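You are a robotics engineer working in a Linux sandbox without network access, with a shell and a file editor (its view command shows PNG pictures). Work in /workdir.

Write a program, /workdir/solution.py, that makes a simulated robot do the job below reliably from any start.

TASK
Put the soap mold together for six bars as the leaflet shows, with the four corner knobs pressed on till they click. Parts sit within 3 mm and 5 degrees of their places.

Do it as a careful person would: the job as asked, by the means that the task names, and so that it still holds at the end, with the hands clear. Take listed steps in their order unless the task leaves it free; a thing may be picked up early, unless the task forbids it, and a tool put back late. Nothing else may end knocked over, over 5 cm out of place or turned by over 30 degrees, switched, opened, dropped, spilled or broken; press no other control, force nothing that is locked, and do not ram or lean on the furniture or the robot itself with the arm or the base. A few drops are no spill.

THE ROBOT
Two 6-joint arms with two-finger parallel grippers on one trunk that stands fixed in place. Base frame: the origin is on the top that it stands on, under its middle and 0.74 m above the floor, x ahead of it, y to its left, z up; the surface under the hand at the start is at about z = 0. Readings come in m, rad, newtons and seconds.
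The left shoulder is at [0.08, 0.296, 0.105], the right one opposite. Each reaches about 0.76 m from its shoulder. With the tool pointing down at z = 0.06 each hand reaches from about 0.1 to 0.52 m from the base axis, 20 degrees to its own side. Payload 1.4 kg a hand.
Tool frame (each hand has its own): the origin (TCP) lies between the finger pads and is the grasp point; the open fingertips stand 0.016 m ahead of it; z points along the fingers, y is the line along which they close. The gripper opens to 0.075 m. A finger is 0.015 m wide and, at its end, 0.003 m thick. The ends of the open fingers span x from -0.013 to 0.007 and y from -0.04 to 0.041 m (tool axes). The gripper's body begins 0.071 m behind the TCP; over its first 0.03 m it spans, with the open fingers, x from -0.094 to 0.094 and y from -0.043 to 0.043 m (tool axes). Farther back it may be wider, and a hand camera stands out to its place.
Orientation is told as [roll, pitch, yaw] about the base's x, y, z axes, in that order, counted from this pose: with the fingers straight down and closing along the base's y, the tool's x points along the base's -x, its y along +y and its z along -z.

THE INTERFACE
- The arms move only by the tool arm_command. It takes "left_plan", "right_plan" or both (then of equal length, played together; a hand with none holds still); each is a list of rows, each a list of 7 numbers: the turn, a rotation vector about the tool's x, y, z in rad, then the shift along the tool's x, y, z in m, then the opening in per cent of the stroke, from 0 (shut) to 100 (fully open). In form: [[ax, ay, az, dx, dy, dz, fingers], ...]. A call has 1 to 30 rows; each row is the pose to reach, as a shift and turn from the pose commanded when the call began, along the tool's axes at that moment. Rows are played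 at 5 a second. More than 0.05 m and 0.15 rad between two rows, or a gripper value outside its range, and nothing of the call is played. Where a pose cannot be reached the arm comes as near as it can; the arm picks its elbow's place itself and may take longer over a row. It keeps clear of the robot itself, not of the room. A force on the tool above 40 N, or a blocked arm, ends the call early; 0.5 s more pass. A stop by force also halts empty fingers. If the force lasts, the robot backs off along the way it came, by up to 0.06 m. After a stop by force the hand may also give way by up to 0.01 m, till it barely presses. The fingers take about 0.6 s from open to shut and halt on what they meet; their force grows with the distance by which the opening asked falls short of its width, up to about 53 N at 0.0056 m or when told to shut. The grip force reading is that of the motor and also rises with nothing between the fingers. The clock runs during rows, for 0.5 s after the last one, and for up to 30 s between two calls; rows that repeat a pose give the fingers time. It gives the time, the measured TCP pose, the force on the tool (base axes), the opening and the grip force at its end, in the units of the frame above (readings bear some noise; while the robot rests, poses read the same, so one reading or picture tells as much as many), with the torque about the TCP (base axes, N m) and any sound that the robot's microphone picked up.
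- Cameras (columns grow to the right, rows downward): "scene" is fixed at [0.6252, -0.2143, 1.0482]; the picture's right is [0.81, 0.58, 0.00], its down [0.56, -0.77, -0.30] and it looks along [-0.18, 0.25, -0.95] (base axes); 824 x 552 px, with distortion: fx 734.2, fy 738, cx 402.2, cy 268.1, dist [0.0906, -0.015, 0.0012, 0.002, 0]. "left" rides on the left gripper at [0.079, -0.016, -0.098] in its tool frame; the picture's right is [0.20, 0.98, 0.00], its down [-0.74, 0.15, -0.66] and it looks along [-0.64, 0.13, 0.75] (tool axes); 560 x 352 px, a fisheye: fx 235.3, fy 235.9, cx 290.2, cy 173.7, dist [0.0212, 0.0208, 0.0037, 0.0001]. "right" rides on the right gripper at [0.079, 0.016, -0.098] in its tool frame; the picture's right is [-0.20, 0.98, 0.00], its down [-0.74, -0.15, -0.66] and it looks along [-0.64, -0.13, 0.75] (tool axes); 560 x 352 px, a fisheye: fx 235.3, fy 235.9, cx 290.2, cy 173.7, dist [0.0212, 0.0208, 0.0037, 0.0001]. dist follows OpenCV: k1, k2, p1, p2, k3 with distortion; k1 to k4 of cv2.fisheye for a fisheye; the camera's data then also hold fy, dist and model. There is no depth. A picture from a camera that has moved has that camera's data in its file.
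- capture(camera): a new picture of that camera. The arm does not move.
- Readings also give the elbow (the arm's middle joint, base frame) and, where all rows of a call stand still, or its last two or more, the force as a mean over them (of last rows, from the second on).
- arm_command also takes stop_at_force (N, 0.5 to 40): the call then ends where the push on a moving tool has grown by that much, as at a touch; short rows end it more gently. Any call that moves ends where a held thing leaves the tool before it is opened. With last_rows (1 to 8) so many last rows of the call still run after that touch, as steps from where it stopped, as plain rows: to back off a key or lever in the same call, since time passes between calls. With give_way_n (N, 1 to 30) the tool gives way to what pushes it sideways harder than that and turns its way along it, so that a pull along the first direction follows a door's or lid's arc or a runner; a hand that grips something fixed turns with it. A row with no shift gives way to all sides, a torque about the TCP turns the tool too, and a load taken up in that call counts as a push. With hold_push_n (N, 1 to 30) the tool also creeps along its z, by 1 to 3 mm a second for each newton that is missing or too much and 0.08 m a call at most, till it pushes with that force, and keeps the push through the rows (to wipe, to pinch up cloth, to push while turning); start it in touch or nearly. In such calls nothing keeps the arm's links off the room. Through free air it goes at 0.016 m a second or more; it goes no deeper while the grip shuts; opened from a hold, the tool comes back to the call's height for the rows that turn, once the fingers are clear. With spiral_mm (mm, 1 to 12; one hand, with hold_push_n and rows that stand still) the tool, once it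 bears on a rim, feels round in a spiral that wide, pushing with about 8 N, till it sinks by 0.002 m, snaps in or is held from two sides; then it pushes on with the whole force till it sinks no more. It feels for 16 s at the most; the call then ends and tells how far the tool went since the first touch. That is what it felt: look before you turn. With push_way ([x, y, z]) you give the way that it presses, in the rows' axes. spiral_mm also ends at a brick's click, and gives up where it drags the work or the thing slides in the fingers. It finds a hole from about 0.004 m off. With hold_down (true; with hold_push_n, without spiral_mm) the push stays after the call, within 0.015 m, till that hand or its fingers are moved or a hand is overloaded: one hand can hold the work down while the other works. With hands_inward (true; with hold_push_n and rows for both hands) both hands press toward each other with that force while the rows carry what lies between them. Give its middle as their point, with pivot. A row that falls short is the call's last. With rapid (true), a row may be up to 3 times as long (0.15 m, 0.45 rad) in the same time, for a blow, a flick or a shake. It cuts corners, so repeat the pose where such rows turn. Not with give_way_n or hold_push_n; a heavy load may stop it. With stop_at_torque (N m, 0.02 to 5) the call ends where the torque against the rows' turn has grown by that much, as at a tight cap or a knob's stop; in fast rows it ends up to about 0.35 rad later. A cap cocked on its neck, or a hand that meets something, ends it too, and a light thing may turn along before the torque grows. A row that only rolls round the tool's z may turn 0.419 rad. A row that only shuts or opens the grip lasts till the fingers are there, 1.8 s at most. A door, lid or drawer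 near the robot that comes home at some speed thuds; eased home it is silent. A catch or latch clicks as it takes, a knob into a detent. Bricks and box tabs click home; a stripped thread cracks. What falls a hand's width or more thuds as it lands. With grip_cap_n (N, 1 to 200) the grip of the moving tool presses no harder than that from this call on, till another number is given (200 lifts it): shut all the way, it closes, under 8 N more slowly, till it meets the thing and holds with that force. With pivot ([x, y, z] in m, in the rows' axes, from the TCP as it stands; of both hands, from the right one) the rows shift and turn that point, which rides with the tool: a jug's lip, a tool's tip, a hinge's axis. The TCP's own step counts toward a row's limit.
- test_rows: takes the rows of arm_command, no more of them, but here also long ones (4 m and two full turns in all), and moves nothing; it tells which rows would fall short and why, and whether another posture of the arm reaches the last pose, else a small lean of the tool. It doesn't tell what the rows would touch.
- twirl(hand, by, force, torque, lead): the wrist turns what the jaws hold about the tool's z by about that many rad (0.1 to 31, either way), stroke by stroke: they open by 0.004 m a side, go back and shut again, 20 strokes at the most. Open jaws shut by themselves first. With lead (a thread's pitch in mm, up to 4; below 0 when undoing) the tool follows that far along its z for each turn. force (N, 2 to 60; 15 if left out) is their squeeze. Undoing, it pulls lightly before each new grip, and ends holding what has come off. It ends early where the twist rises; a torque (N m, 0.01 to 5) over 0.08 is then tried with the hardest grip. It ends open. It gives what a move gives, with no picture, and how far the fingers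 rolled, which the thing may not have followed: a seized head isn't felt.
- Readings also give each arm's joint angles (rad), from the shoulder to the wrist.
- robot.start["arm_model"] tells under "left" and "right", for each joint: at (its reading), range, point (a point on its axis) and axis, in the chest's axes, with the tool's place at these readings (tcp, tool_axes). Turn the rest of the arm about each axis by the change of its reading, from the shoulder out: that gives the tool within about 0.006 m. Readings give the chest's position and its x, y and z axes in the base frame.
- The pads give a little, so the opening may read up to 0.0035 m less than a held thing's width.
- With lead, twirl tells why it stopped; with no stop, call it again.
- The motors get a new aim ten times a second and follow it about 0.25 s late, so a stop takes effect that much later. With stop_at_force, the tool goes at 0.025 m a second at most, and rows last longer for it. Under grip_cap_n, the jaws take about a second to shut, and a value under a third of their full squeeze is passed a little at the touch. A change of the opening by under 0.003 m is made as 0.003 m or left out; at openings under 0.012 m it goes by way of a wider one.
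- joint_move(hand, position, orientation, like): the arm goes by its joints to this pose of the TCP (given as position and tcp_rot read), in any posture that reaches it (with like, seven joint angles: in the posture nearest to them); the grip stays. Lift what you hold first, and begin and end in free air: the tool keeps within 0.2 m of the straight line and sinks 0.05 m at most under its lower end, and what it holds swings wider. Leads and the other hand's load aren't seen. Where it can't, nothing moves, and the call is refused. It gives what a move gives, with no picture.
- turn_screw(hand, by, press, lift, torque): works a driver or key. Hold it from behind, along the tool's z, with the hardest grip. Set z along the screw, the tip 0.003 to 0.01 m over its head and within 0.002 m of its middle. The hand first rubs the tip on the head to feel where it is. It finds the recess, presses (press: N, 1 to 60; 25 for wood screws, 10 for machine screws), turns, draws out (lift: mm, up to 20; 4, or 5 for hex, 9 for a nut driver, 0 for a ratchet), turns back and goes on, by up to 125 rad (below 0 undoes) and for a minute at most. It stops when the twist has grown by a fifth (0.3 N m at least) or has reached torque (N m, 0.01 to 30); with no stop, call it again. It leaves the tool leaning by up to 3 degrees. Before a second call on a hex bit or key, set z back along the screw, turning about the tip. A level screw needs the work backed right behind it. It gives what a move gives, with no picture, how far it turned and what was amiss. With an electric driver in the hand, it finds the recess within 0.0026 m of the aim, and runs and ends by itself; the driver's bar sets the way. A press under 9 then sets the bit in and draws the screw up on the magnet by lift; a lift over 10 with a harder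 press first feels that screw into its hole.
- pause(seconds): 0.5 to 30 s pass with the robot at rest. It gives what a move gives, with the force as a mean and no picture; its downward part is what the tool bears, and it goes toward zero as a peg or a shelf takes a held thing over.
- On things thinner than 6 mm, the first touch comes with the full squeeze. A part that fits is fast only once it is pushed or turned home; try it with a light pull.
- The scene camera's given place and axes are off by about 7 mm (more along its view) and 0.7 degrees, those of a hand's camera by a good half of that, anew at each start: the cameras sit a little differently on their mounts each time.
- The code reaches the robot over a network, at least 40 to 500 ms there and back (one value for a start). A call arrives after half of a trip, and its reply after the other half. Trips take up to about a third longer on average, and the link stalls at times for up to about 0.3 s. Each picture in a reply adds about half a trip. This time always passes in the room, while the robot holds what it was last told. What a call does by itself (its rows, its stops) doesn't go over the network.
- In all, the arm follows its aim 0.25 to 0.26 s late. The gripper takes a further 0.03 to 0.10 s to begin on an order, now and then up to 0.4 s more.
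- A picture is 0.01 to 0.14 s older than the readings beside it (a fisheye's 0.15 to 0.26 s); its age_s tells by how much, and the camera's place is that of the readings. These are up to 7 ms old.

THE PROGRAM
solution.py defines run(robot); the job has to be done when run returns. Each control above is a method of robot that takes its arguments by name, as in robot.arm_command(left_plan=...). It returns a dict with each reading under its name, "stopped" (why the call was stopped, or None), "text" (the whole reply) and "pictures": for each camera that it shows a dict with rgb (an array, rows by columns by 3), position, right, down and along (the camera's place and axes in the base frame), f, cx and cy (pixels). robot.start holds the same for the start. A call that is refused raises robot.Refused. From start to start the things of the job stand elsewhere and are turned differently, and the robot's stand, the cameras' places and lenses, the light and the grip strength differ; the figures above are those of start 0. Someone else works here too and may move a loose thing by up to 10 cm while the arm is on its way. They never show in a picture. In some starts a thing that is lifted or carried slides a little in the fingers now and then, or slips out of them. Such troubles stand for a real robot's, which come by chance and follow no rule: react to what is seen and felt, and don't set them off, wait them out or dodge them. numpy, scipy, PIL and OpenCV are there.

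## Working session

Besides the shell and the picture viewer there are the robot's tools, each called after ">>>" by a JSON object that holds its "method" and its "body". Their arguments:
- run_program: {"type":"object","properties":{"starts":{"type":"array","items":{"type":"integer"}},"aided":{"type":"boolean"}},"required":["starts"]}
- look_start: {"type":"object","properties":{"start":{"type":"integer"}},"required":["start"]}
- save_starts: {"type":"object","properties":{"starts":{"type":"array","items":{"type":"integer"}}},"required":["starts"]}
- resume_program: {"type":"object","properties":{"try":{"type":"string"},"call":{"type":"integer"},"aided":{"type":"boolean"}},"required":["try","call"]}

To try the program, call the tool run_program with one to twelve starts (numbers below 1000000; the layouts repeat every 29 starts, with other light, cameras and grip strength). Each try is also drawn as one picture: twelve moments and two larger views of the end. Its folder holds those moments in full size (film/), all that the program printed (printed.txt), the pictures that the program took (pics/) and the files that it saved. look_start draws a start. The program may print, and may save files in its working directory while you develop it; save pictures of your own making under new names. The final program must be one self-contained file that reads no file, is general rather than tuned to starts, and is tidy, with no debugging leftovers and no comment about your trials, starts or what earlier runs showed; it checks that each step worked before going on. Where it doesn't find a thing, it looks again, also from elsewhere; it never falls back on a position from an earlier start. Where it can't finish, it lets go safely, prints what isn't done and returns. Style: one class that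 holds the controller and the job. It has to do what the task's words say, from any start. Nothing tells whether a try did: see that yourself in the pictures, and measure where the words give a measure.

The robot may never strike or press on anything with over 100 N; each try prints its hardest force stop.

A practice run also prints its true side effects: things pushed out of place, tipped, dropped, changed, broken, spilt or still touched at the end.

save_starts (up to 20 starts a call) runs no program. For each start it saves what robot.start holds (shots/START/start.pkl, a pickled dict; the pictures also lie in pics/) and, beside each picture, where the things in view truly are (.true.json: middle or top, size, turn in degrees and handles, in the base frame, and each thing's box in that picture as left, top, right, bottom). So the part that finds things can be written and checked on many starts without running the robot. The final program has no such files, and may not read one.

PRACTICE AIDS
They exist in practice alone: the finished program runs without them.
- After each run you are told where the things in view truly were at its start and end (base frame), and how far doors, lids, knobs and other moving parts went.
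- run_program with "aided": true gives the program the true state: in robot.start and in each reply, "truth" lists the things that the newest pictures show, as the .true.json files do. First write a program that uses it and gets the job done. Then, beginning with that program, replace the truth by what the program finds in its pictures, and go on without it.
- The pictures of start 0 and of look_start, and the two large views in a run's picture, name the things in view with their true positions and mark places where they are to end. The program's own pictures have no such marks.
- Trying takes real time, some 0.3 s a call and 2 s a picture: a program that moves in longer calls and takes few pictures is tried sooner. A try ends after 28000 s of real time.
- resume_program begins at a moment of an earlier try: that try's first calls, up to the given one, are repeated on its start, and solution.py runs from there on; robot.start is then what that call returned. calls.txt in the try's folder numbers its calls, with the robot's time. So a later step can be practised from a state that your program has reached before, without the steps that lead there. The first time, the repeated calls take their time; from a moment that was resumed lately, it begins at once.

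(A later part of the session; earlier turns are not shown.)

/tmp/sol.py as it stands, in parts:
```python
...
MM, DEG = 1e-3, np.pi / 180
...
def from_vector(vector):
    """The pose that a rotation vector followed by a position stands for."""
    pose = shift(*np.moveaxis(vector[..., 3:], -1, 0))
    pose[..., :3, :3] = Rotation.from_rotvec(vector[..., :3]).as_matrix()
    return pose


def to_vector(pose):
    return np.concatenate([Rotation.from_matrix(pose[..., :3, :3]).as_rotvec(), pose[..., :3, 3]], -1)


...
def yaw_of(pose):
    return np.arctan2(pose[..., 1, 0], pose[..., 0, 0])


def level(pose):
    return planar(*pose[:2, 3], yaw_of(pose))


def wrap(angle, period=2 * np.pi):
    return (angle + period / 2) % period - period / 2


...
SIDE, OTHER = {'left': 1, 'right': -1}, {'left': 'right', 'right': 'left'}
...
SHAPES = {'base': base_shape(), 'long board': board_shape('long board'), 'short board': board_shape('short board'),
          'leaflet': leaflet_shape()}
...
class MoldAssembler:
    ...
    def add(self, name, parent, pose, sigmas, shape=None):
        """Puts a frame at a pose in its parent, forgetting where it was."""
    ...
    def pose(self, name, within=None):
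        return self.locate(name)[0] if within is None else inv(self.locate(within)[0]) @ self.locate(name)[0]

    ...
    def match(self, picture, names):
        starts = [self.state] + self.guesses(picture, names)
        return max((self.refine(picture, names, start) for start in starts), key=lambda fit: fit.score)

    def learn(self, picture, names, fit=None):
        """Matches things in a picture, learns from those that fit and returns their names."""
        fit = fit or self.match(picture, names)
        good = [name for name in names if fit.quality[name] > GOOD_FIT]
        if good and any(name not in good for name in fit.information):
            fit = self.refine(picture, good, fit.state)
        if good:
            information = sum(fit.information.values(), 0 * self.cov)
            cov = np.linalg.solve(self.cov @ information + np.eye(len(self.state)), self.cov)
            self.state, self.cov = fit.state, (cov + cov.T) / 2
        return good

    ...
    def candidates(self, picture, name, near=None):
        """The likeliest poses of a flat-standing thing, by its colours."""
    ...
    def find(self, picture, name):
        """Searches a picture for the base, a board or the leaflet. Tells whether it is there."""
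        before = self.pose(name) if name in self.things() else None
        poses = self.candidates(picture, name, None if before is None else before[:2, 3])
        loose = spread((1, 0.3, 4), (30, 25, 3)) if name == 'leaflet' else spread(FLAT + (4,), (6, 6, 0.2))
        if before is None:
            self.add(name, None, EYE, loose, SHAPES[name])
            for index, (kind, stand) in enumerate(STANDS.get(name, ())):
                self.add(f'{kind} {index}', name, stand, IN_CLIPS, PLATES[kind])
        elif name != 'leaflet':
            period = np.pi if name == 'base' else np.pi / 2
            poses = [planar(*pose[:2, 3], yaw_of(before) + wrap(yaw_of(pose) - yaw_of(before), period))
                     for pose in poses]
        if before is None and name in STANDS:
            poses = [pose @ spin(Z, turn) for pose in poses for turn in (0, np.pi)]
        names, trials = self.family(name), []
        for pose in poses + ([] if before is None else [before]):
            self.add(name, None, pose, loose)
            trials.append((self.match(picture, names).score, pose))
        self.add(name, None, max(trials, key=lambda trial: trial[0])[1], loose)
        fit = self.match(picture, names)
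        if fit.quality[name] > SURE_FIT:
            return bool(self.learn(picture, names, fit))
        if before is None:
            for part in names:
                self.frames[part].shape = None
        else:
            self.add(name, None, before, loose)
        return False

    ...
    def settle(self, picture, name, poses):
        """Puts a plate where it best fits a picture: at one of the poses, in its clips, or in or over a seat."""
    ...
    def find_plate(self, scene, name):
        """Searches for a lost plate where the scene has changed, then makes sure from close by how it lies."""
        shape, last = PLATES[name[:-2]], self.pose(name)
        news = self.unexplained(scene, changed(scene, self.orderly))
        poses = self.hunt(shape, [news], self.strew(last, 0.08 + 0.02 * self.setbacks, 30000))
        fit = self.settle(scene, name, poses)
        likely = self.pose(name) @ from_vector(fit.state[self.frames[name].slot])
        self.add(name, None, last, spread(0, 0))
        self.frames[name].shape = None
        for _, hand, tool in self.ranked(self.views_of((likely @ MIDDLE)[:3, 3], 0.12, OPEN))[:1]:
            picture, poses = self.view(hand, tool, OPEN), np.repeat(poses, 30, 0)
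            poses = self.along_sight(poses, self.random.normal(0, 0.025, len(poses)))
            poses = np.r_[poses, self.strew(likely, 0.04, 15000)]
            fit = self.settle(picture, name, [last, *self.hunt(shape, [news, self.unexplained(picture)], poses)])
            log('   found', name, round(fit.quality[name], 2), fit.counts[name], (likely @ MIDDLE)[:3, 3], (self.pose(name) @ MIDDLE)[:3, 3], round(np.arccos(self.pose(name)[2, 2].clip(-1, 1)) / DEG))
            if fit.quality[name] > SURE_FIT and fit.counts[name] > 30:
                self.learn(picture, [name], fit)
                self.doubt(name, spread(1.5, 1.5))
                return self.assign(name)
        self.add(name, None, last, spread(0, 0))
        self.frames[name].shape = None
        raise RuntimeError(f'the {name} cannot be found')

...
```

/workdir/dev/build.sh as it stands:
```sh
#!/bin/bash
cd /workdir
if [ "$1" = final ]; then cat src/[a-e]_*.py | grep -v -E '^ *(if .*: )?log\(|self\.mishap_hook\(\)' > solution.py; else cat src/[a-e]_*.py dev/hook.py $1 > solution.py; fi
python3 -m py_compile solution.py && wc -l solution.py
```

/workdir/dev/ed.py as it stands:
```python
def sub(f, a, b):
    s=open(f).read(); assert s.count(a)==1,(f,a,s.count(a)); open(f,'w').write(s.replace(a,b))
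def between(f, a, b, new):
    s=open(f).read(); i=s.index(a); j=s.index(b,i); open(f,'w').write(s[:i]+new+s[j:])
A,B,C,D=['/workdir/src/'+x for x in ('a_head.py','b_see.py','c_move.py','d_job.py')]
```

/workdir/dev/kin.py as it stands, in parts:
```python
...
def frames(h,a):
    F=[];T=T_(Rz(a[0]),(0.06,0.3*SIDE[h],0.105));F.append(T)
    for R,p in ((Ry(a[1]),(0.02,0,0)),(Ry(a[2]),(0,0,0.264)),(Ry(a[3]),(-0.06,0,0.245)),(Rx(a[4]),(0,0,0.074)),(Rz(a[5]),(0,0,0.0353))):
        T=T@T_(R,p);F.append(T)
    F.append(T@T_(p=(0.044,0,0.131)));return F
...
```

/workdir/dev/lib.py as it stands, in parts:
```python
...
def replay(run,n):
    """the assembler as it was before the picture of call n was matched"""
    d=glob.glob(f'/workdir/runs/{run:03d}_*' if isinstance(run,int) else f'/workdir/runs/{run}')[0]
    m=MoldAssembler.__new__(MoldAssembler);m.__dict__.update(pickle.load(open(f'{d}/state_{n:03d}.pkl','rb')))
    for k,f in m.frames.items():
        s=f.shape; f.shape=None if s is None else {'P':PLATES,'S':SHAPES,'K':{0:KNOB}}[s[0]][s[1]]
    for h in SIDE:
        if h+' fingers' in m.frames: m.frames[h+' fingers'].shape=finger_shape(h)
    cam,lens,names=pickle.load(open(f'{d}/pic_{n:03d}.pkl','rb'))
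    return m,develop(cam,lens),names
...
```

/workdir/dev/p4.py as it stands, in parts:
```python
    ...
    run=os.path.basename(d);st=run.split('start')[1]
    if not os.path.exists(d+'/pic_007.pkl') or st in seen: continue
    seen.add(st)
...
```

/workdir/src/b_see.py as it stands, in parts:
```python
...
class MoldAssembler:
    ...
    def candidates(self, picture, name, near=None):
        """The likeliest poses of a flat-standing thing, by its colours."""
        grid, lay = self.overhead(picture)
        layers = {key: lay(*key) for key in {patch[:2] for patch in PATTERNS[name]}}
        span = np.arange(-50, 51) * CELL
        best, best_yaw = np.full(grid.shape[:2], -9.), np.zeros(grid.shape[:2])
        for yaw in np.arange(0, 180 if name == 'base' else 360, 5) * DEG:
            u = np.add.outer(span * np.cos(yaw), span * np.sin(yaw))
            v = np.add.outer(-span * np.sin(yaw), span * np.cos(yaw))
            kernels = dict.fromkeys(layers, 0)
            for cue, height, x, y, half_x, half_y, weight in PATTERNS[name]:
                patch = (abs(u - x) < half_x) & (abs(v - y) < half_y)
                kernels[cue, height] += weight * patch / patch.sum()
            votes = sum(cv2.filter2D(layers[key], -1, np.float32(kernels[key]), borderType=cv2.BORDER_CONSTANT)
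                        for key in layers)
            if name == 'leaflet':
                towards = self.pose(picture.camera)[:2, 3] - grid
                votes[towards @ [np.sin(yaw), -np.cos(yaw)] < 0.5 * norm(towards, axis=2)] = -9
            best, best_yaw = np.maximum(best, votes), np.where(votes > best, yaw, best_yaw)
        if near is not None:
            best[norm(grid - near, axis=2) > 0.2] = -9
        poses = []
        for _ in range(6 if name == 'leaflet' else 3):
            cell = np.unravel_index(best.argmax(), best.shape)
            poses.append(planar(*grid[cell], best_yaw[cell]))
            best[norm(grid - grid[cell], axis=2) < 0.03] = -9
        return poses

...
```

View /tmp/a.png

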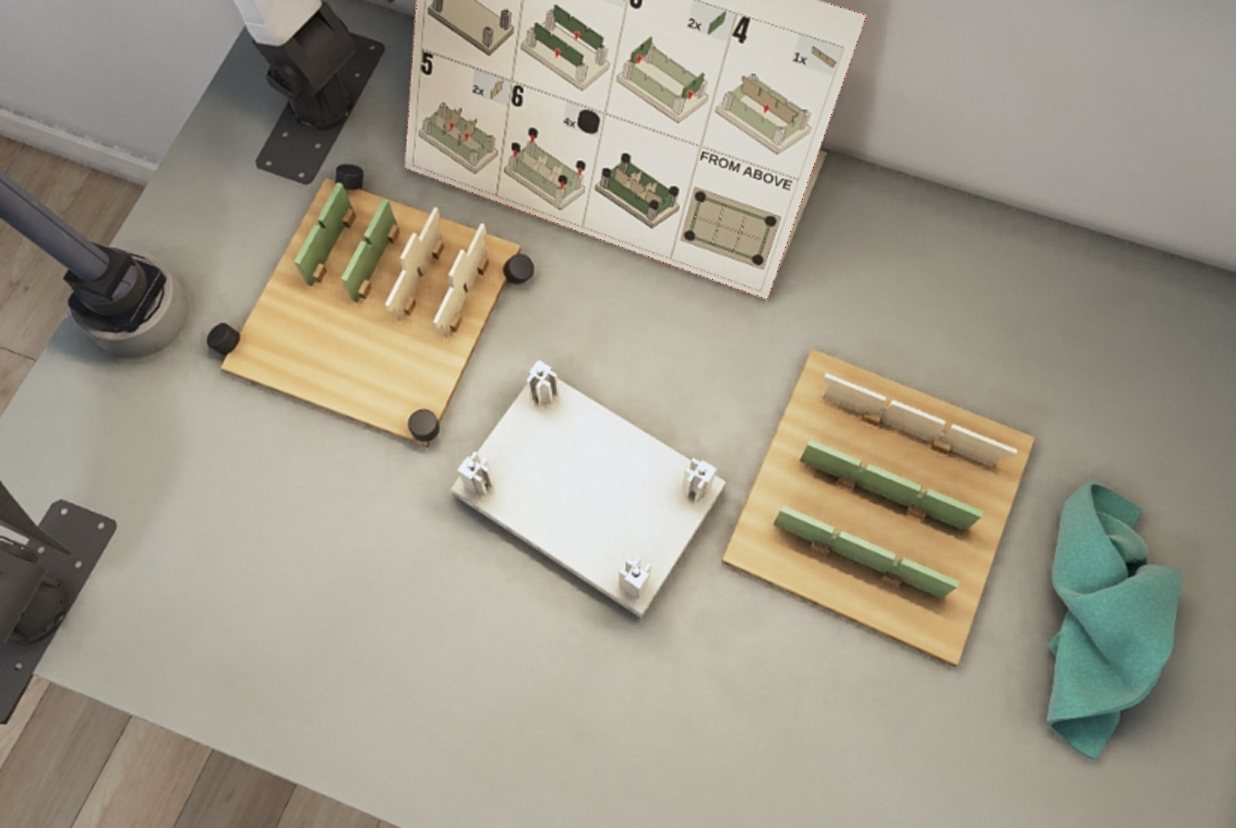

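```bash
cd /workdir/dev && export OMP_NUM_THREADS=1 OPENBLAS_NUM_THREADS=1 && python3 - <<'EOF'
from ed import *
sub(B,"""            trials.append((self.match(picture, names).score, pose))
""","""            fit = self.match(picture, names)
            trials.append((fit.score, level(self.fitted(name, fit))))
""")
sub(B,"""    def learn(self, picture, names, fit=None):
""","""    def fitted(self, name, fit):
        \"\"\"The pose that a fit gives to a thing which has no parent.\"\"\"
        return self.frames[name].rest @ from_vector(fit.state[self.frames[name].slot])

    def learn(self, picture, names, fit=None):
""")
sub(C,"""        fit = self.settle(scene, name, poses)
        likely = self.pose(name) @ from_vector(fit.state[self.frames[name].slot])
""","""        likely = self.fitted(name, self.settle(scene, name, poses))
""")
EOF
cat > p6.py <<'EOF'
from lib import *
import lib
lib.log=log=lambda *a:None
seen=set()
for d in sorted(glob.glob("/workdir/runs/"+sys.argv[1]+"*")):
    run=os.path.basename(d);st=run.split('start')[1]
    if not os.path.exists(d+'/pic_007.pkl') or st in seen: continue
    seen.add(st)
    m,pic,names=replay(run,7)
    if pic.camera!='scene': continue
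    for n,f in m.frames.items():
        if 'fingers' not in n: f.shape=None
    for n in list(SHAPES): m.frames.pop(n,None)
    m.setbacks=0;m.barred={h:[] for h in SIDE}
    c=m.candidates(pic,'leaflet')
    ok=m.find(pic,'leaflet')
    P=m.pose('leaflet')
    off=np.array([to_vector(inv(p)@P)[[3,4,2]]/[.03,.025,4*DEG] for p in c])
    k=norm(off,axis=1).argmin()
    print(run,ok,f"{m.match(pic,['leaflet']).quality['leaflet']:.2f}",P[:2,3],round(yaw_of(P)/DEG),'nearest',k,off[k].round(1),'first',off[0].round(1),flush=True)
EOF
(python3 p6.py '03[0-3]' > /tmp/p6a.txt &  python3 p6.py '02[1-9]' > /tmp/p6b.txt; wait); cat /tmp/p6a.txt /tmp/p6b.txt
```

```text
030_start200 True 0.99 [0.521 0.348] -1 nearest 4 [ 0.4 -0.1 -0.3] first [ 1.2  3.4 18.5]
030_start201 True 0.98 [0.525 0.333] -1 nearest 0 [-0.2  0.5 -0.2] first [-0.2  0.5 -0.2]
030_start202 True 0.99 [0.502 0.354] -1 nearest 0 [-0.1 -0.2 -0.2] first [-0.1 -0.2 -0.2]
030_start203 True 0.98 [0.483 0.332] 1 nearest 0 [0.4 0.3 0.2] first [0.4 0.3 0.2]
030_start204 True 0.98 [0.47  0.335] 0 nearest 1 [ 0.3 -0.  -0. ] first [1.4 1.  7.5]
030_start205 True 0.99 [0.627 0.234] -90 nearest 0 [ 0.   0.1 -0. ] first [ 0.   0.1 -0. ]
030_start206 True 0.98 [0.516 0.353] 0 nearest 0 [0.2 0.1 0.1] first [0.2 0.1 0.1]
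030_start207 True 0.98 [0.458 0.342] -2 nearest 2 [-0.5 -0.4  0.6] first [ 0.5 -0.5  0.6]
030_start208 True 0.99 [0.447 0.359] 0 nearest 0 [ 0.1 -0.   0.1] first [ 0.1 -0.   0.1]
030_start209 True 0.99 [0.452 0.344] -1 nearest 0 [ 0.2 -0.2 -0.3] first [ 0.2 -0.2 -0.3]
030_start210 True 0.98 [0.488 0.346] 1 nearest 0 [-0.4 -0.7  0.4] first [-0.4 -0.7  0.4]
030_start211 True 0.97 [0.516 0.362] 1 nearest 3 [-0.2 -3.3 -1.1] first [ 0.4 -0.6  5.1]
031_start290 True 0.99 [0.489 0.345] 0 nearest 0 [-0.4 -0.   0.1] first [-0.4 -0.   0.1]
031_start292 True 0.98 [0.642 0.239] -89 nearest 0 [0.2 0.3 0.2] first [0.2 0.3 0.2]
031_start293 True 1.00 [0.53 0.35] 0 nearest 0 [ 0.3  0.2 -0.1] first [ 0.3  0.2 -0.1]
031_start295 True 0.98 [0.445 0.351] 1 nearest 0 [ 0.2 -0.2  0.3] first [ 0.2 -0.2  0.3]
031_start299 True 0.99 [0.477 0.358] 2 nearest 3 [-0.1  0.3  2.9] first [-1.  -0.7 -7.1]
031_start301 True 0.97 [0.489 0.336] 0 nearest 0 [ 0.3  0.2 -0. ] first [ 0.3  0.2 -0. ]
031_start302 True 0.98 [0.493 0.339] -3 nearest 0 [0.2 0.2 0.6] first [0.2 0.2 0.6]
031_start303 True 1.00 [0.501 0.341] 0 nearest 0 [0.2 0.  0. ] first [0.2 0.  0. ]
031_start304 True 0.98 [0.475 0.347] 0 nearest 0 [0.3 0.1 0. ] first [0.3 0.1 0. ]
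031_start306 True 0.98 [0.472 0.34 ] -2 nearest 0 [0.1 0.2 0.8] first [0.1 0.2 0.8]
032_start322 True 0.99 [0.515 0.339] 0 nearest 0 [ 0.  -0.3  0. ] first [ 0.  -0.3  0. ]
032_start326 True 0.99 [0.481 0.356] 2 nearest 0 [-0.1 -0.2  0.5] first [-0.1 -0.2  0.5]
032_start331 True 1.00 [0.497 0.337] -3 nearest 0 [ 0.1 -0.3  0.6] first [ 0.1 -0.3  0.6]
032_start332 True 0.99 [0.504 0.336] 0 nearest 0 [-0.2  0.   0. ] first [-0.2  0.   0. ]
032_start336 True 1.00 [0.497 0.343] -1 nearest 0 [-0.1 -0.1 -0.1] first [-0.1 -0.1 -0.1]
032_start337 True 0.99 [0.591 0.335] 1 nearest 0 [-0.1 -0.8  0.3] first [-0.1 -0.8  0.3]
032_start338 True 0.98 [0.534 0.347] 0 nearest 1 [ 0.1 -0.7  0. ] first [0.1 0.5 1.3]
032_start340 True 0.99 [0.478 0.344] 1 nearest 0 [-0.1 -0.1  0.2] first [-0.1 -0.1  0.2]
032_start341 True 0.99 [0.631 0.222] -93 nearest 2 [ 0.1 -0.8 -0.6] first [ 2.7 -7.   3.1]
032_start342 True 0.99 [0.494 0.343] -1 nearest 0 [-0.   0.1 -0.2] first [-0.   0.1 -0.2]
032_start343 True 0.99 [0.529 0.353] -3 nearest 0 [0.3 0.1 0.5] first [0.3 0.1 0.5]
032_start344 True 0.99 [0.643 0.231] -89 nearest 0 [ 0.3 -0.3  0.3] first [ 0.3 -0.3  0.3]
033_start350 True 0.99 [0.636 0.23 ] -90 nearest 0 [-0.3  0.2 -0.1] first [-0.3  0.2 -0.1]
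033_start351 True 1.00 [0.526 0.348] 1 nearest 0 [-0.1  0.1  0.1] first [-0.1  0.1  0.1]
033_start353 True 0.95 [0.443 0.34 ] 1 nearest 0 [-0.1 -0.2  0.2] first [-0.1 -0.2  0.2]
033_start360 True 0.98 [0.509 0.34 ] -3 nearest 0 [-0.2 -0.4  0.6] first [-0.2 -0.4  0.6]
033_start361 True 0.95 [0.51  0.339] 0 nearest 5 [-1.3 -0.   0.1] first [-0.6 -1.4 -1.2]
033_start362 True 0.99 [0.476 0.326] 0 nearest 0 [0.2 0.5 0. ] first [0.2 0.5 0. ]
033_start365 True 0.99 [0.519 0.325] -2 nearest 1 [0.3 0.4 0.8] first [ 1.   2.7 15.8]
033_start366 True 0.82 [0.584 0.34 ] 2 nearest 0 [-0.5 -1.7 -0.8] first [-0.5 -1.7 -0.8]
033_start370 True 0.98 [0.638 0.235] -92 nearest 4 [-0.5  0.1 -0.5] first [ 1.2 -0.4  4.5]
033_start373 True 0.99 [0.657 0.242] -89 nearest 0 [-0.1 -0.3  0.3] first [-0.1 -0.3  0.3]
033_start374 True 0.99 [0.519 0.351] -2 nearest 0 [-0.1  0.   0.8] first [-0.1  0.   0.8]
033_start376 True 0.99 [0.49  0.339] 0 nearest 0 [0.  0.1 0. ] first [0.  0.1 0. ]
021_start10 True 0.98 [0.385 0.345] -1 nearest 0 [-0.3  0.  -0.2] first [-0.3  0.  -0.2]
021_start12 True 0.99 [0.504 0.341] -2 nearest 0 [ 0.1 -0.1  0.6] first [ 0.1 -0.1  0.6]
021_start20 True 0.98 [0.509 0.346] 0 nearest 0 [-0.1 -2.8 -1.3] first [-0.1 -2.8 -1.3]
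021_start21 True 0.98 [0.496 0.344] 1 nearest 0 [0.2 0.2 0.2] first [0.2 0.2 0.2]
021_start24 True 0.99 [0.534 0.344] -3 nearest 0 [ 0.2 -0.4  0.5] first [ 0.2 -0.4  0.5]
021_start25 True 0.98 [0.64  0.225] -89 nearest 0 [-0.   0.2  0.4] first [-0.   0.2  0.4]
021_start27 True 0.99 [0.508 0.349] -1 nearest 0 [ 0.3 -0.1 -0.3] first [ 0.3 -0.1 -0.3]
021_start28 True 0.99 [0.489 0.342] -1 nearest 0 [-0.2  0.2  1.1] first [-0.2  0.2  1.1]
021_start3 True 0.99 [0.523 0.349] 0 nearest 0 [ 0.3 -0.   0. ] first [ 0.3 -0.   0. ]
021_start7 True 0.99 [0.484 0.341] 1 nearest 0 [ 0.3 -0.4  0.3] first [ 0.3 -0.4  0.3]
022_start0 True 0.99 [0.494 0.357] 0 nearest 0 [-0.  -0.1  0. ] first [-0.  -0.1  0. ]
022_start13 True 0.98 [0.5   0.331] 0 nearest 0 [ 0.2 -0.2 -0. ] first [ 0.2 -0.2 -0. ]
022_start15 True 0.99 [0.389 0.347] 2 nearest 0 [0.3 0.1 0.5] first [0.3 0.1 0.5]
022_start2 True 1.00 [0.631 0.234] -90 nearest 2 [-0.5  0.  -0.1] first [ 0.5 -0.2 -0.1]
022_start23 True 0.97 [0.515 0.349] -1 nearest 1 [ 0.5 -1.4  2.3] first [ 4.1  1.3 14.8]
022_start5 True 0.97 [0.438 0.357] 1 nearest 5 [-0.4  0.2  1.4] first [ 0.4 -0.6  3.9]
024_start117 True 0.99 [0.469 0.367] 0 nearest 0 [ 0.1 -0.5  0.1] first [ 0.1 -0.5  0.1]
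024_start120 True 1.00 [0.458 0.339] -3 nearest 0 [ 0.3 -0.   0.5] first [ 0.3 -0.   0.5]
024_start122 True 0.98 [0.458 0.332] 0 nearest 1 [ 0.3 -0.1 -0.1] first [ 1.1  1.5 -0.1]
024_start123 True 0.99 [0.499 0.356] 1 nearest 0 [-0.   0.   0.3] first [-0.   0.   0.3]
024_start124 True 0.99 [0.531 0.342] 0 nearest 0 [ 0.1 -0.9 -1.3] first [ 0.1 -0.9 -1.3]
024_start126 True 0.99 [0.383 0.366] -1 nearest 2 [ 0.2 -3.4 -1.5] first [-0.8 -3.5 -1.5]
024_start131 True 0.99 [0.401 0.335] 2 nearest 0 [-0.1  0.2  0.4] first [-0.1  0.2  0.4]
024_start136 True 0.98 [0.493 0.345] 0 nearest 0 [ 0.1 -0.4  0. ] first [ 0.1 -0.4  0. ]
024_start137 True 0.97 [0.507 0.343] 1 nearest 0 [0.1 0.3 0.2] first [0.1 0.3 0.2]
024_start143 True 0.99 [0.517 0.351] -1 nearest 0 [-0.3  0.1 -0.2] first [-0.3  0.1 -0.2]
```

```bash
cd /workdir/dev && export OMP_NUM_THREADS=1 OPENBLAS_NUM_THREADS=1 && python3 - <<'EOF'
from ed import *
sub(B,"""            if name == 'leaflet':
                towards = self.pose(picture.camera)[:2, 3] - grid
""","""            if name == 'leaflet':  # it stands along a wall, and its print shows from the front only
                votes -= 2 * abs(wrap(yaw, np.pi / 2))
                towards = self.pose(picture.camera)[:2, 3] - grid
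""")
sub(B,"range(6 if name == 'leaflet' else 3)","range(9 if name == 'leaflet' else 3)")
EOF
(python3 p6.py '03[0-3]' > /tmp/p6a.txt &  python3 p6.py '02[1-9]' > /tmp/p6b.txt; wait); cat /tmp/p6a.txt /tmp/p6b.txt | grep -v 'True \(0.9[5-9]\|1.00\).*nearest 0 \[ *-\?0\.[0-9]* *-\?0\.[0-9]* *-\?0\.[0-9]* *\]'
```

```text
030_start200 True 0.99 [0.521 0.348] -1 nearest 1 [ 0.4 -0.1 -0.3] first [ 0.4 -1.3 -0.3]
030_start211 True 0.97 [0.517 0.357] 1 nearest 1 [0.1 0.3 0.1] first [ 0.2 -1.1  0.1]
033_start366 True 0.82 [0.584 0.34 ] 2 nearest 7 [0.8 0.8 0.5] first [-5.  11.6  0.5]
033_start370 True 0.98 [0.638 0.235] -92 nearest 1 [-0.3  0.1 -0.5] first [ 0.7  0.1 -0.5]
021_start20 True 0.98 [0.509 0.343] 0 nearest 5 [ 0.1  0.5 -0.1] first [ 0.3 -2.7 -0.1]
022_start2 True 1.00 [0.631 0.234] -90 nearest 2 [-0.5  0.1 -0.1] first [ 0.5 -0.1 -0.1]
022_start23 True 0.97 [0.516 0.345] -1 nearest 5 [ 0.   0.2 -0.2] first [ 0.4 -1.  -0.2]
022_start5 True 0.97 [0.438 0.358] 1 nearest 1 [-0.2 -0.1  0.1] first [ 0.1 -1.5  0.1]
024_start122 True 0.98 [0.458 0.332] 0 nearest 1 [ 0.3 -0.1 -0.1] first [ 1.1  1.5 -0.1]
024_start124 True 0.99 [0.532 0.341] 0 nearest 1 [ 0.2  0.  -0.1] first [ 0.2 -1.2 -0.1]
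024_start126 True 0.99 [0.383 0.363] -1 nearest 2 [-0.1 -0.3 -0.3] first [-0.2 -3.9 -0.3]
```

```bash
cd /workdir/runs && grep -n -B14 -A12 '!! mishap' 033_start353/log.txt | cut -c1-220; echo ======; grep -n -B16 -A16 '!! mishap' 033_start360/log.txt | cut -c1-220
```

```text
10-> reach_for #7 t=11 ['right', 'base', 0.05, 0.05]
11-  #9 t=30 right camera: base=0.78/490 long_board=0.83/200 long_wall_0=0.82/62 long_wall_1=0.84/79 long_divider_2=0.78/95
12-  #11 t=33 right camera: base=0.80/557
13-     reach miss [-0.7 -1.  -4.8]
14-   tow plan [ 0.469 -0.151] -41 from [0.5   0.047] 20
15-> survey #21 t=54 []
16-  #23 t=58 scene: base=0.85/326
17-  #23 t=58 scene: long_board=0.81/334 long_wall_0=0.95/110 long_wall_1=0.94/112 long_divider_2=0.91/122
18-  #23 t=58 scene: short_board=0.85/373 short_wall_0=0.94/65 short_wall_1=0.90/64 cross_divider_2=0.87/73 cross_divider_3=0.88/73
19-  #23 t=58 scene: leaflet=0.95/138
20-   at base [ 0.47  -0.152] -43 | long board [0.764 0.093] 2 | short board [0.205 0.077] 11 knobs 4
21-> tow_base #23 t=58 ['right', 0.024]
22-> reach_for #23 t=58 ['right', 'base', 0.05, 0.05]
23-  look failed ('base',)
24:!! mishap the base is not where it was expected
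25-    ~~~~~~~~~^^^^^^^^^^^^^^^^^^^^^^^           ~~~~~~~~~~^^^^^^^^^^^^^^^^^^^^^^^^^^^
26-> withdraw #27 t=66 ['left']
27-> withdraw #27 t=66 ['right']
28-> survey #30 t=71 []
29-  #32 t=76 scene: base=0.85/337
30-  #32 t=76 scene: long_board=0.81/334 long_wall_0=0.95/110 long_wall_1=0.94/112 long_divider_2=0.91/122
31-  #32 t=76 scene: short_board=0.86/373 short_wall_0=0.94/65 short_wall_1=0.91/64 cross_divider_2=0.86/73 cross_divider_3=0.88/70
32-  #32 t=76 scene: leaflet=0.95/138
33-   at base [ 0.525 -0.224] -43 | long board [0.764 0.093] 2 | short board [0.205 0.077] 11 knobs 4
34-> tow_base #32 t=76 ['right', 0.024]
35-> reach_for #32 t=76 ['right', 'base', 0.05, 0.05]
36-  #34 t=87 right camera: base=0.81/399 long_board=0.83/76 long_wall_0=0.85/64 long_wall_1=0.71/65 long_divider_2=0.68/30 short_board=0.67/66
======
365-  #410 t=839 scene: short_board=0.84/385
366-  #410 t=839 scene: leaflet=0.83/169
367-   at base [ 0.423 -0.183] 154 | long board [0.793 0.083] 1 | short board [0.227 0.092] -1 knobs 1
368-> fit_knob #410 t=839 []
369-> inspect #410 t=839 ['knob 3']
370-  #413 t=849 right camera: short_board=0.72/298
371-     rests 0/8:34 88/15:7 88/15:1 88/15:5 88/15:7 88/15:10 88/15:4 32/15:7
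372-  #413 t=849 right camera: knob_3=0.94/116
373-     face 0.94 41.10957 [ 0.33 -0.69  0.64]
374-   knob plan knob 3 0 None [0.09  0.179 0.009] [-0.001  0.001  1.   ]
375-  #417 t=865 left camera: knob_3=0.77/116 short_board=0.74/200
376-     face 0.91 40.50186 [-0.28  0.12  0.95]
377-> reach_for #417 t=865 ['left', 'knob 3', 0.046, 0.05]
378-  #419 t=867 left camera: knob_3=0.78/120 short_board=0.78/157
379-  #421 t=870 left camera: knob_3=0.81/131
380-     reach miss [ 1.2 -1.5  5.8]
381:!! mishap the left hand does not get at the knob 3
382-    self.reach_for(hand, part, grip, gap, height)    r = f(self, *a, **k)
383-> withdraw #427 t=876 ['left']
384-   #435 test_rows None ['left hand would fall short: row 1 (row 1: joint 4 at its end (1 is at the shoulder); short by 0.043 m and 0.0 rad; no clear posture reaches the last pose from here; it does with the tool turn
385-   #436 test_rows None ['left hand would fall short: row 1 (row 1: joint 4 at its end (1 is at the shoulder); short by 0.044 m and 0.0 rad; no clear posture reaches the last pose from here; it does with the tool turn
386-   #437 test_rows None ['left hand would fall short: row 1 (row 1: joint 4 at its end (1 is at the shoulder); short by 0.048 m and 0.0 rad; no clear posture reaches the last pose from here; it does with the tool turn
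387-   #438 test_rows None ['left hand would fall short: row 1 (row 1: joint 4 at its end (1 is at the shoulder); short by 0.044 m and 0.0 rad; no clear posture reaches the last pose from here; it does with the tool turn
388-   #439 test_rows None ['left hand would fall short: row 1 (row 1: joint 4 at its end (1 is at the shoulder); short by 0.045 m and 0.0 rad; no clear posture reaches the last pose from here; it does with the tool turn
389-   #440 test_rows None ['left hand would fall short: row 1 (row 1: joint 4 at its end (1 is at the shoulder); short by 0.045 m and 0.0 rad; no clear posture reaches the last pose from here; it does with the tool turn
390-   #441 test_rows None ['left hand would fall short: row 1 (row 1: joint 4 at its end (1 is at the shoulder); short by 0.049 m and 0.0 rad; no clear posture reaches the last pose from here; it does with the tool turn
391-   #442 test_rows None ['left hand would fall short: row 1 (row 1: joint 4 at its end (1 is at the shoulder); short by 0.045 m and 0.0 rad; no clear posture reaches the last pose from here; it does with the tool turn
392-   #443 test_rows None ['left hand would fall short: row 1 (row 1: joint 4 at its end (1 is at the shoulder); short by 0.046 m and 0.0 rad; no clear posture reaches the last pose from here; it does with the tool turn
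393-   #444 test_rows None ['left hand would fall short: row 1 (row 1: joint 4 at its end (1 is at the shoulder); short by 0.05 m and 0.0 rad; no clear posture reaches the last pose from here; it does with the tool turne
394-   #445 test_rows None ['left hand would fall short: row 1 (row 1: joint 4 at its end (1 is at the shoulder); short by 0.049 m and 0.0 rad; no clear posture reaches the last pose from here; it does with the tool turn
395-   #446 test_rows None ['left hand would fall short: row 1 (row 1: joint 4 at its end (1 is at the shoulder); short by 0.049 m and 0.0 rad; no clear posture reaches the last pose from here; it does with the tool turn
396-   #447 test_rows None ['left hand would fall short: row 1 (row 1: joint 4 at its end (1 is at the shoulder); short by 0.049 m and 0.0 rad; no clear posture reaches the last pose from here; it does with the tool turn
397-   #448 test_rows None ['left hand would fall short: row 1 (row 1: joint 4 at its end (1 is at the shoulder); short by 0.047 m and 0.0 rad; no clear posture reaches the last pose from here; it does with the tool turn
```

```bash
cd /workdir && grep -n "def fitted\|self.fitted\|it stands along a wall\|range(9 if" src/*.py && rm -rf /tmp/src_034 && cp -r src /tmp/src_034 && dev/build.sh && sed -n 397,440p runs/033_start360/log.txt | cut -c1-160
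```

```text
src/b_see.py:226:    def fitted(self, name, fit):
src/b_see.py:274:            if name == 'leaflet':  # it stands along a wall, and its print shows from the front only
src/b_see.py:282:        for _ in range(9 if name == 'leaflet' else 3):
src/b_see.py:307:            trials.append((fit.score, level(self.fitted(name, fit))))
src/c_move.py:102:        likely = self.fitted(name, self.settle(scene, name, poses))
2320 solution.py
   #448 test_rows None ['left hand would fall short: row 1 (row 1: joint 4 at its end (1 is at the shoulder); short by 0.047 m and 0.0 rad; no clear posture rea
   #449 test_rows None ['left hand would fall short: row 1 (row 1: joint 4 at its end (1 is at the shoulder); short by 0.051 m and 0.0 rad; no clear posture rea
   #450 test_rows None ['left hand would fall short: row 1 (row 1: joint 4 at its end (1 is at the shoulder); short by 0.053 m and 0.0 rad; no clear posture rea
   #451 test_rows None ['left hand would fall short: row 1 (row 1: joint 4 at its end (1 is at the shoulder); short by 0.053 m and 0.0 rad; no clear posture rea
   #452 test_rows None ['left hand would fall short: row 1 (row 1: joint 4 at its end (1 is at the shoulder); short by 0.047 m and 0.0 rad; no clear posture rea
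   #453 test_rows None ['left hand would fall short: row 1 (row 1: joint 4 at its end (1 is at the shoulder); short by 0.05 m and 0.0 rad; no clear posture reac
   #454 test_rows None ['left hand would fall short: row 1 (row 1: joint 4 at its end (1 is at the shoulder); short by 0.052 m and 0.0 rad; no clear posture rea
   #455 test_rows None ['left hand would fall short: row 1 (row 1: joint 4 at its end (1 is at the shoulder); short by 0.052 m and 0.0 rad; no clear posture rea
   #456 test_rows None ['left hand would fall short: row 1 (row 1: joint 4 at its end (1 is at the shoulder); short by 0.056 m and 0.0 rad; no clear posture rea
   #457 test_rows None ['left hand would fall short: row 1 (row 1: joint 4 at its end (1 is at the shoulder); short by 0.051 m and 0.0 rad; no clear posture rea
   #458 test_rows None ['left hand would fall short: row 1 (row 1: joint 4 at its end (1 is at the shoulder); short by 0.053 m and 0.0 rad; no clear posture rea
   #459 test_rows None ['left hand would fall short: row 1 (row 1: joint 4 at its end (1 is at the shoulder); short by 0.057 m and 0.0 rad; no clear posture rea
> withdraw #459 t=886 ['right']
> survey #459 t=886 []
  #461 t=898 scene: base=0.82/263 long_wall_0=0.74/79 long_wall_1=0.94/80 long_divider_2=0.92/93 short_wall_0=0.83/44 short_wall_1=0.75/45 cross_divider_2=0.87/
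  #461 t=898 scene: long_board=0.82/338
  #461 t=898 scene: short_board=0.84/385
  #461 t=898 scene: leaflet=0.83/169
   at base [ 0.423 -0.184] 154 | long board [0.794 0.081] 1 | short board [0.228 0.092] -1 knobs 1
> fit_knob #461 t=898 []
> inspect #461 t=898 ['knob 3']
  #464 t=908 right camera: short_board=0.71/406
     rests 0/8:34 88/15:7 88/15:6 88/15:0 88/15:8 88/15:5 88/15:5 32/15:5
  #464 t=908 right camera: knob_3=0.93/116
     face 0.96 45.942646 [ 0.14 -0.78  0.62]
   knob plan knob 3 0 None [0.091 0.179 0.009] [-0.001 -0.     1.   ]
  #468 t=924 left camera: knob_3=0.73/109 short_board=0.79/161
     face 0.99 50.67539 [-0.17  0.03  0.99]
> reach_for #468 t=924 ['left', 'knob 3', 0.037, 0.05]
  #470 t=926 left camera: knob_3=0.77/110 short_board=0.80/154
  #472 t=928 left camera: knob_3=0.75/124
     reach miss [-0.5  0.1  3.4]
> lay_down #478 t=939 ['left', 'knob 3']
> survey #483 t=953 []
  #485 t=957 scene: base=0.82/263 long_wall_0=0.75/79 long_wall_1=0.93/80 long_divider_2=0.92/93 short_wall_0=0.81/44 short_wall_1=0.77/45 cross_divider_2=0.86/
  #485 t=957 scene: long_board=0.83/338
  #485 t=957 scene: short_board=0.83/385
  #485 t=957 scene: leaflet=0.83/169
   at base [ 0.423 -0.184] 154 | long board [0.794 0.081] 1 | short board [0.229 0.092] -1 knobs 1
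> fit_knob #485 t=957 []
> inspect #485 t=957 ['knob 3']
  #487 t=966 right camera: long_board=0.82/213 short_board=0.77/434
     rests 0/18:35 88/25:3 88/25:2 88/25:11 88/25:10 88/25:3 88/25:4
  #487 t=966 right camera: knob_3=0.91/125
```

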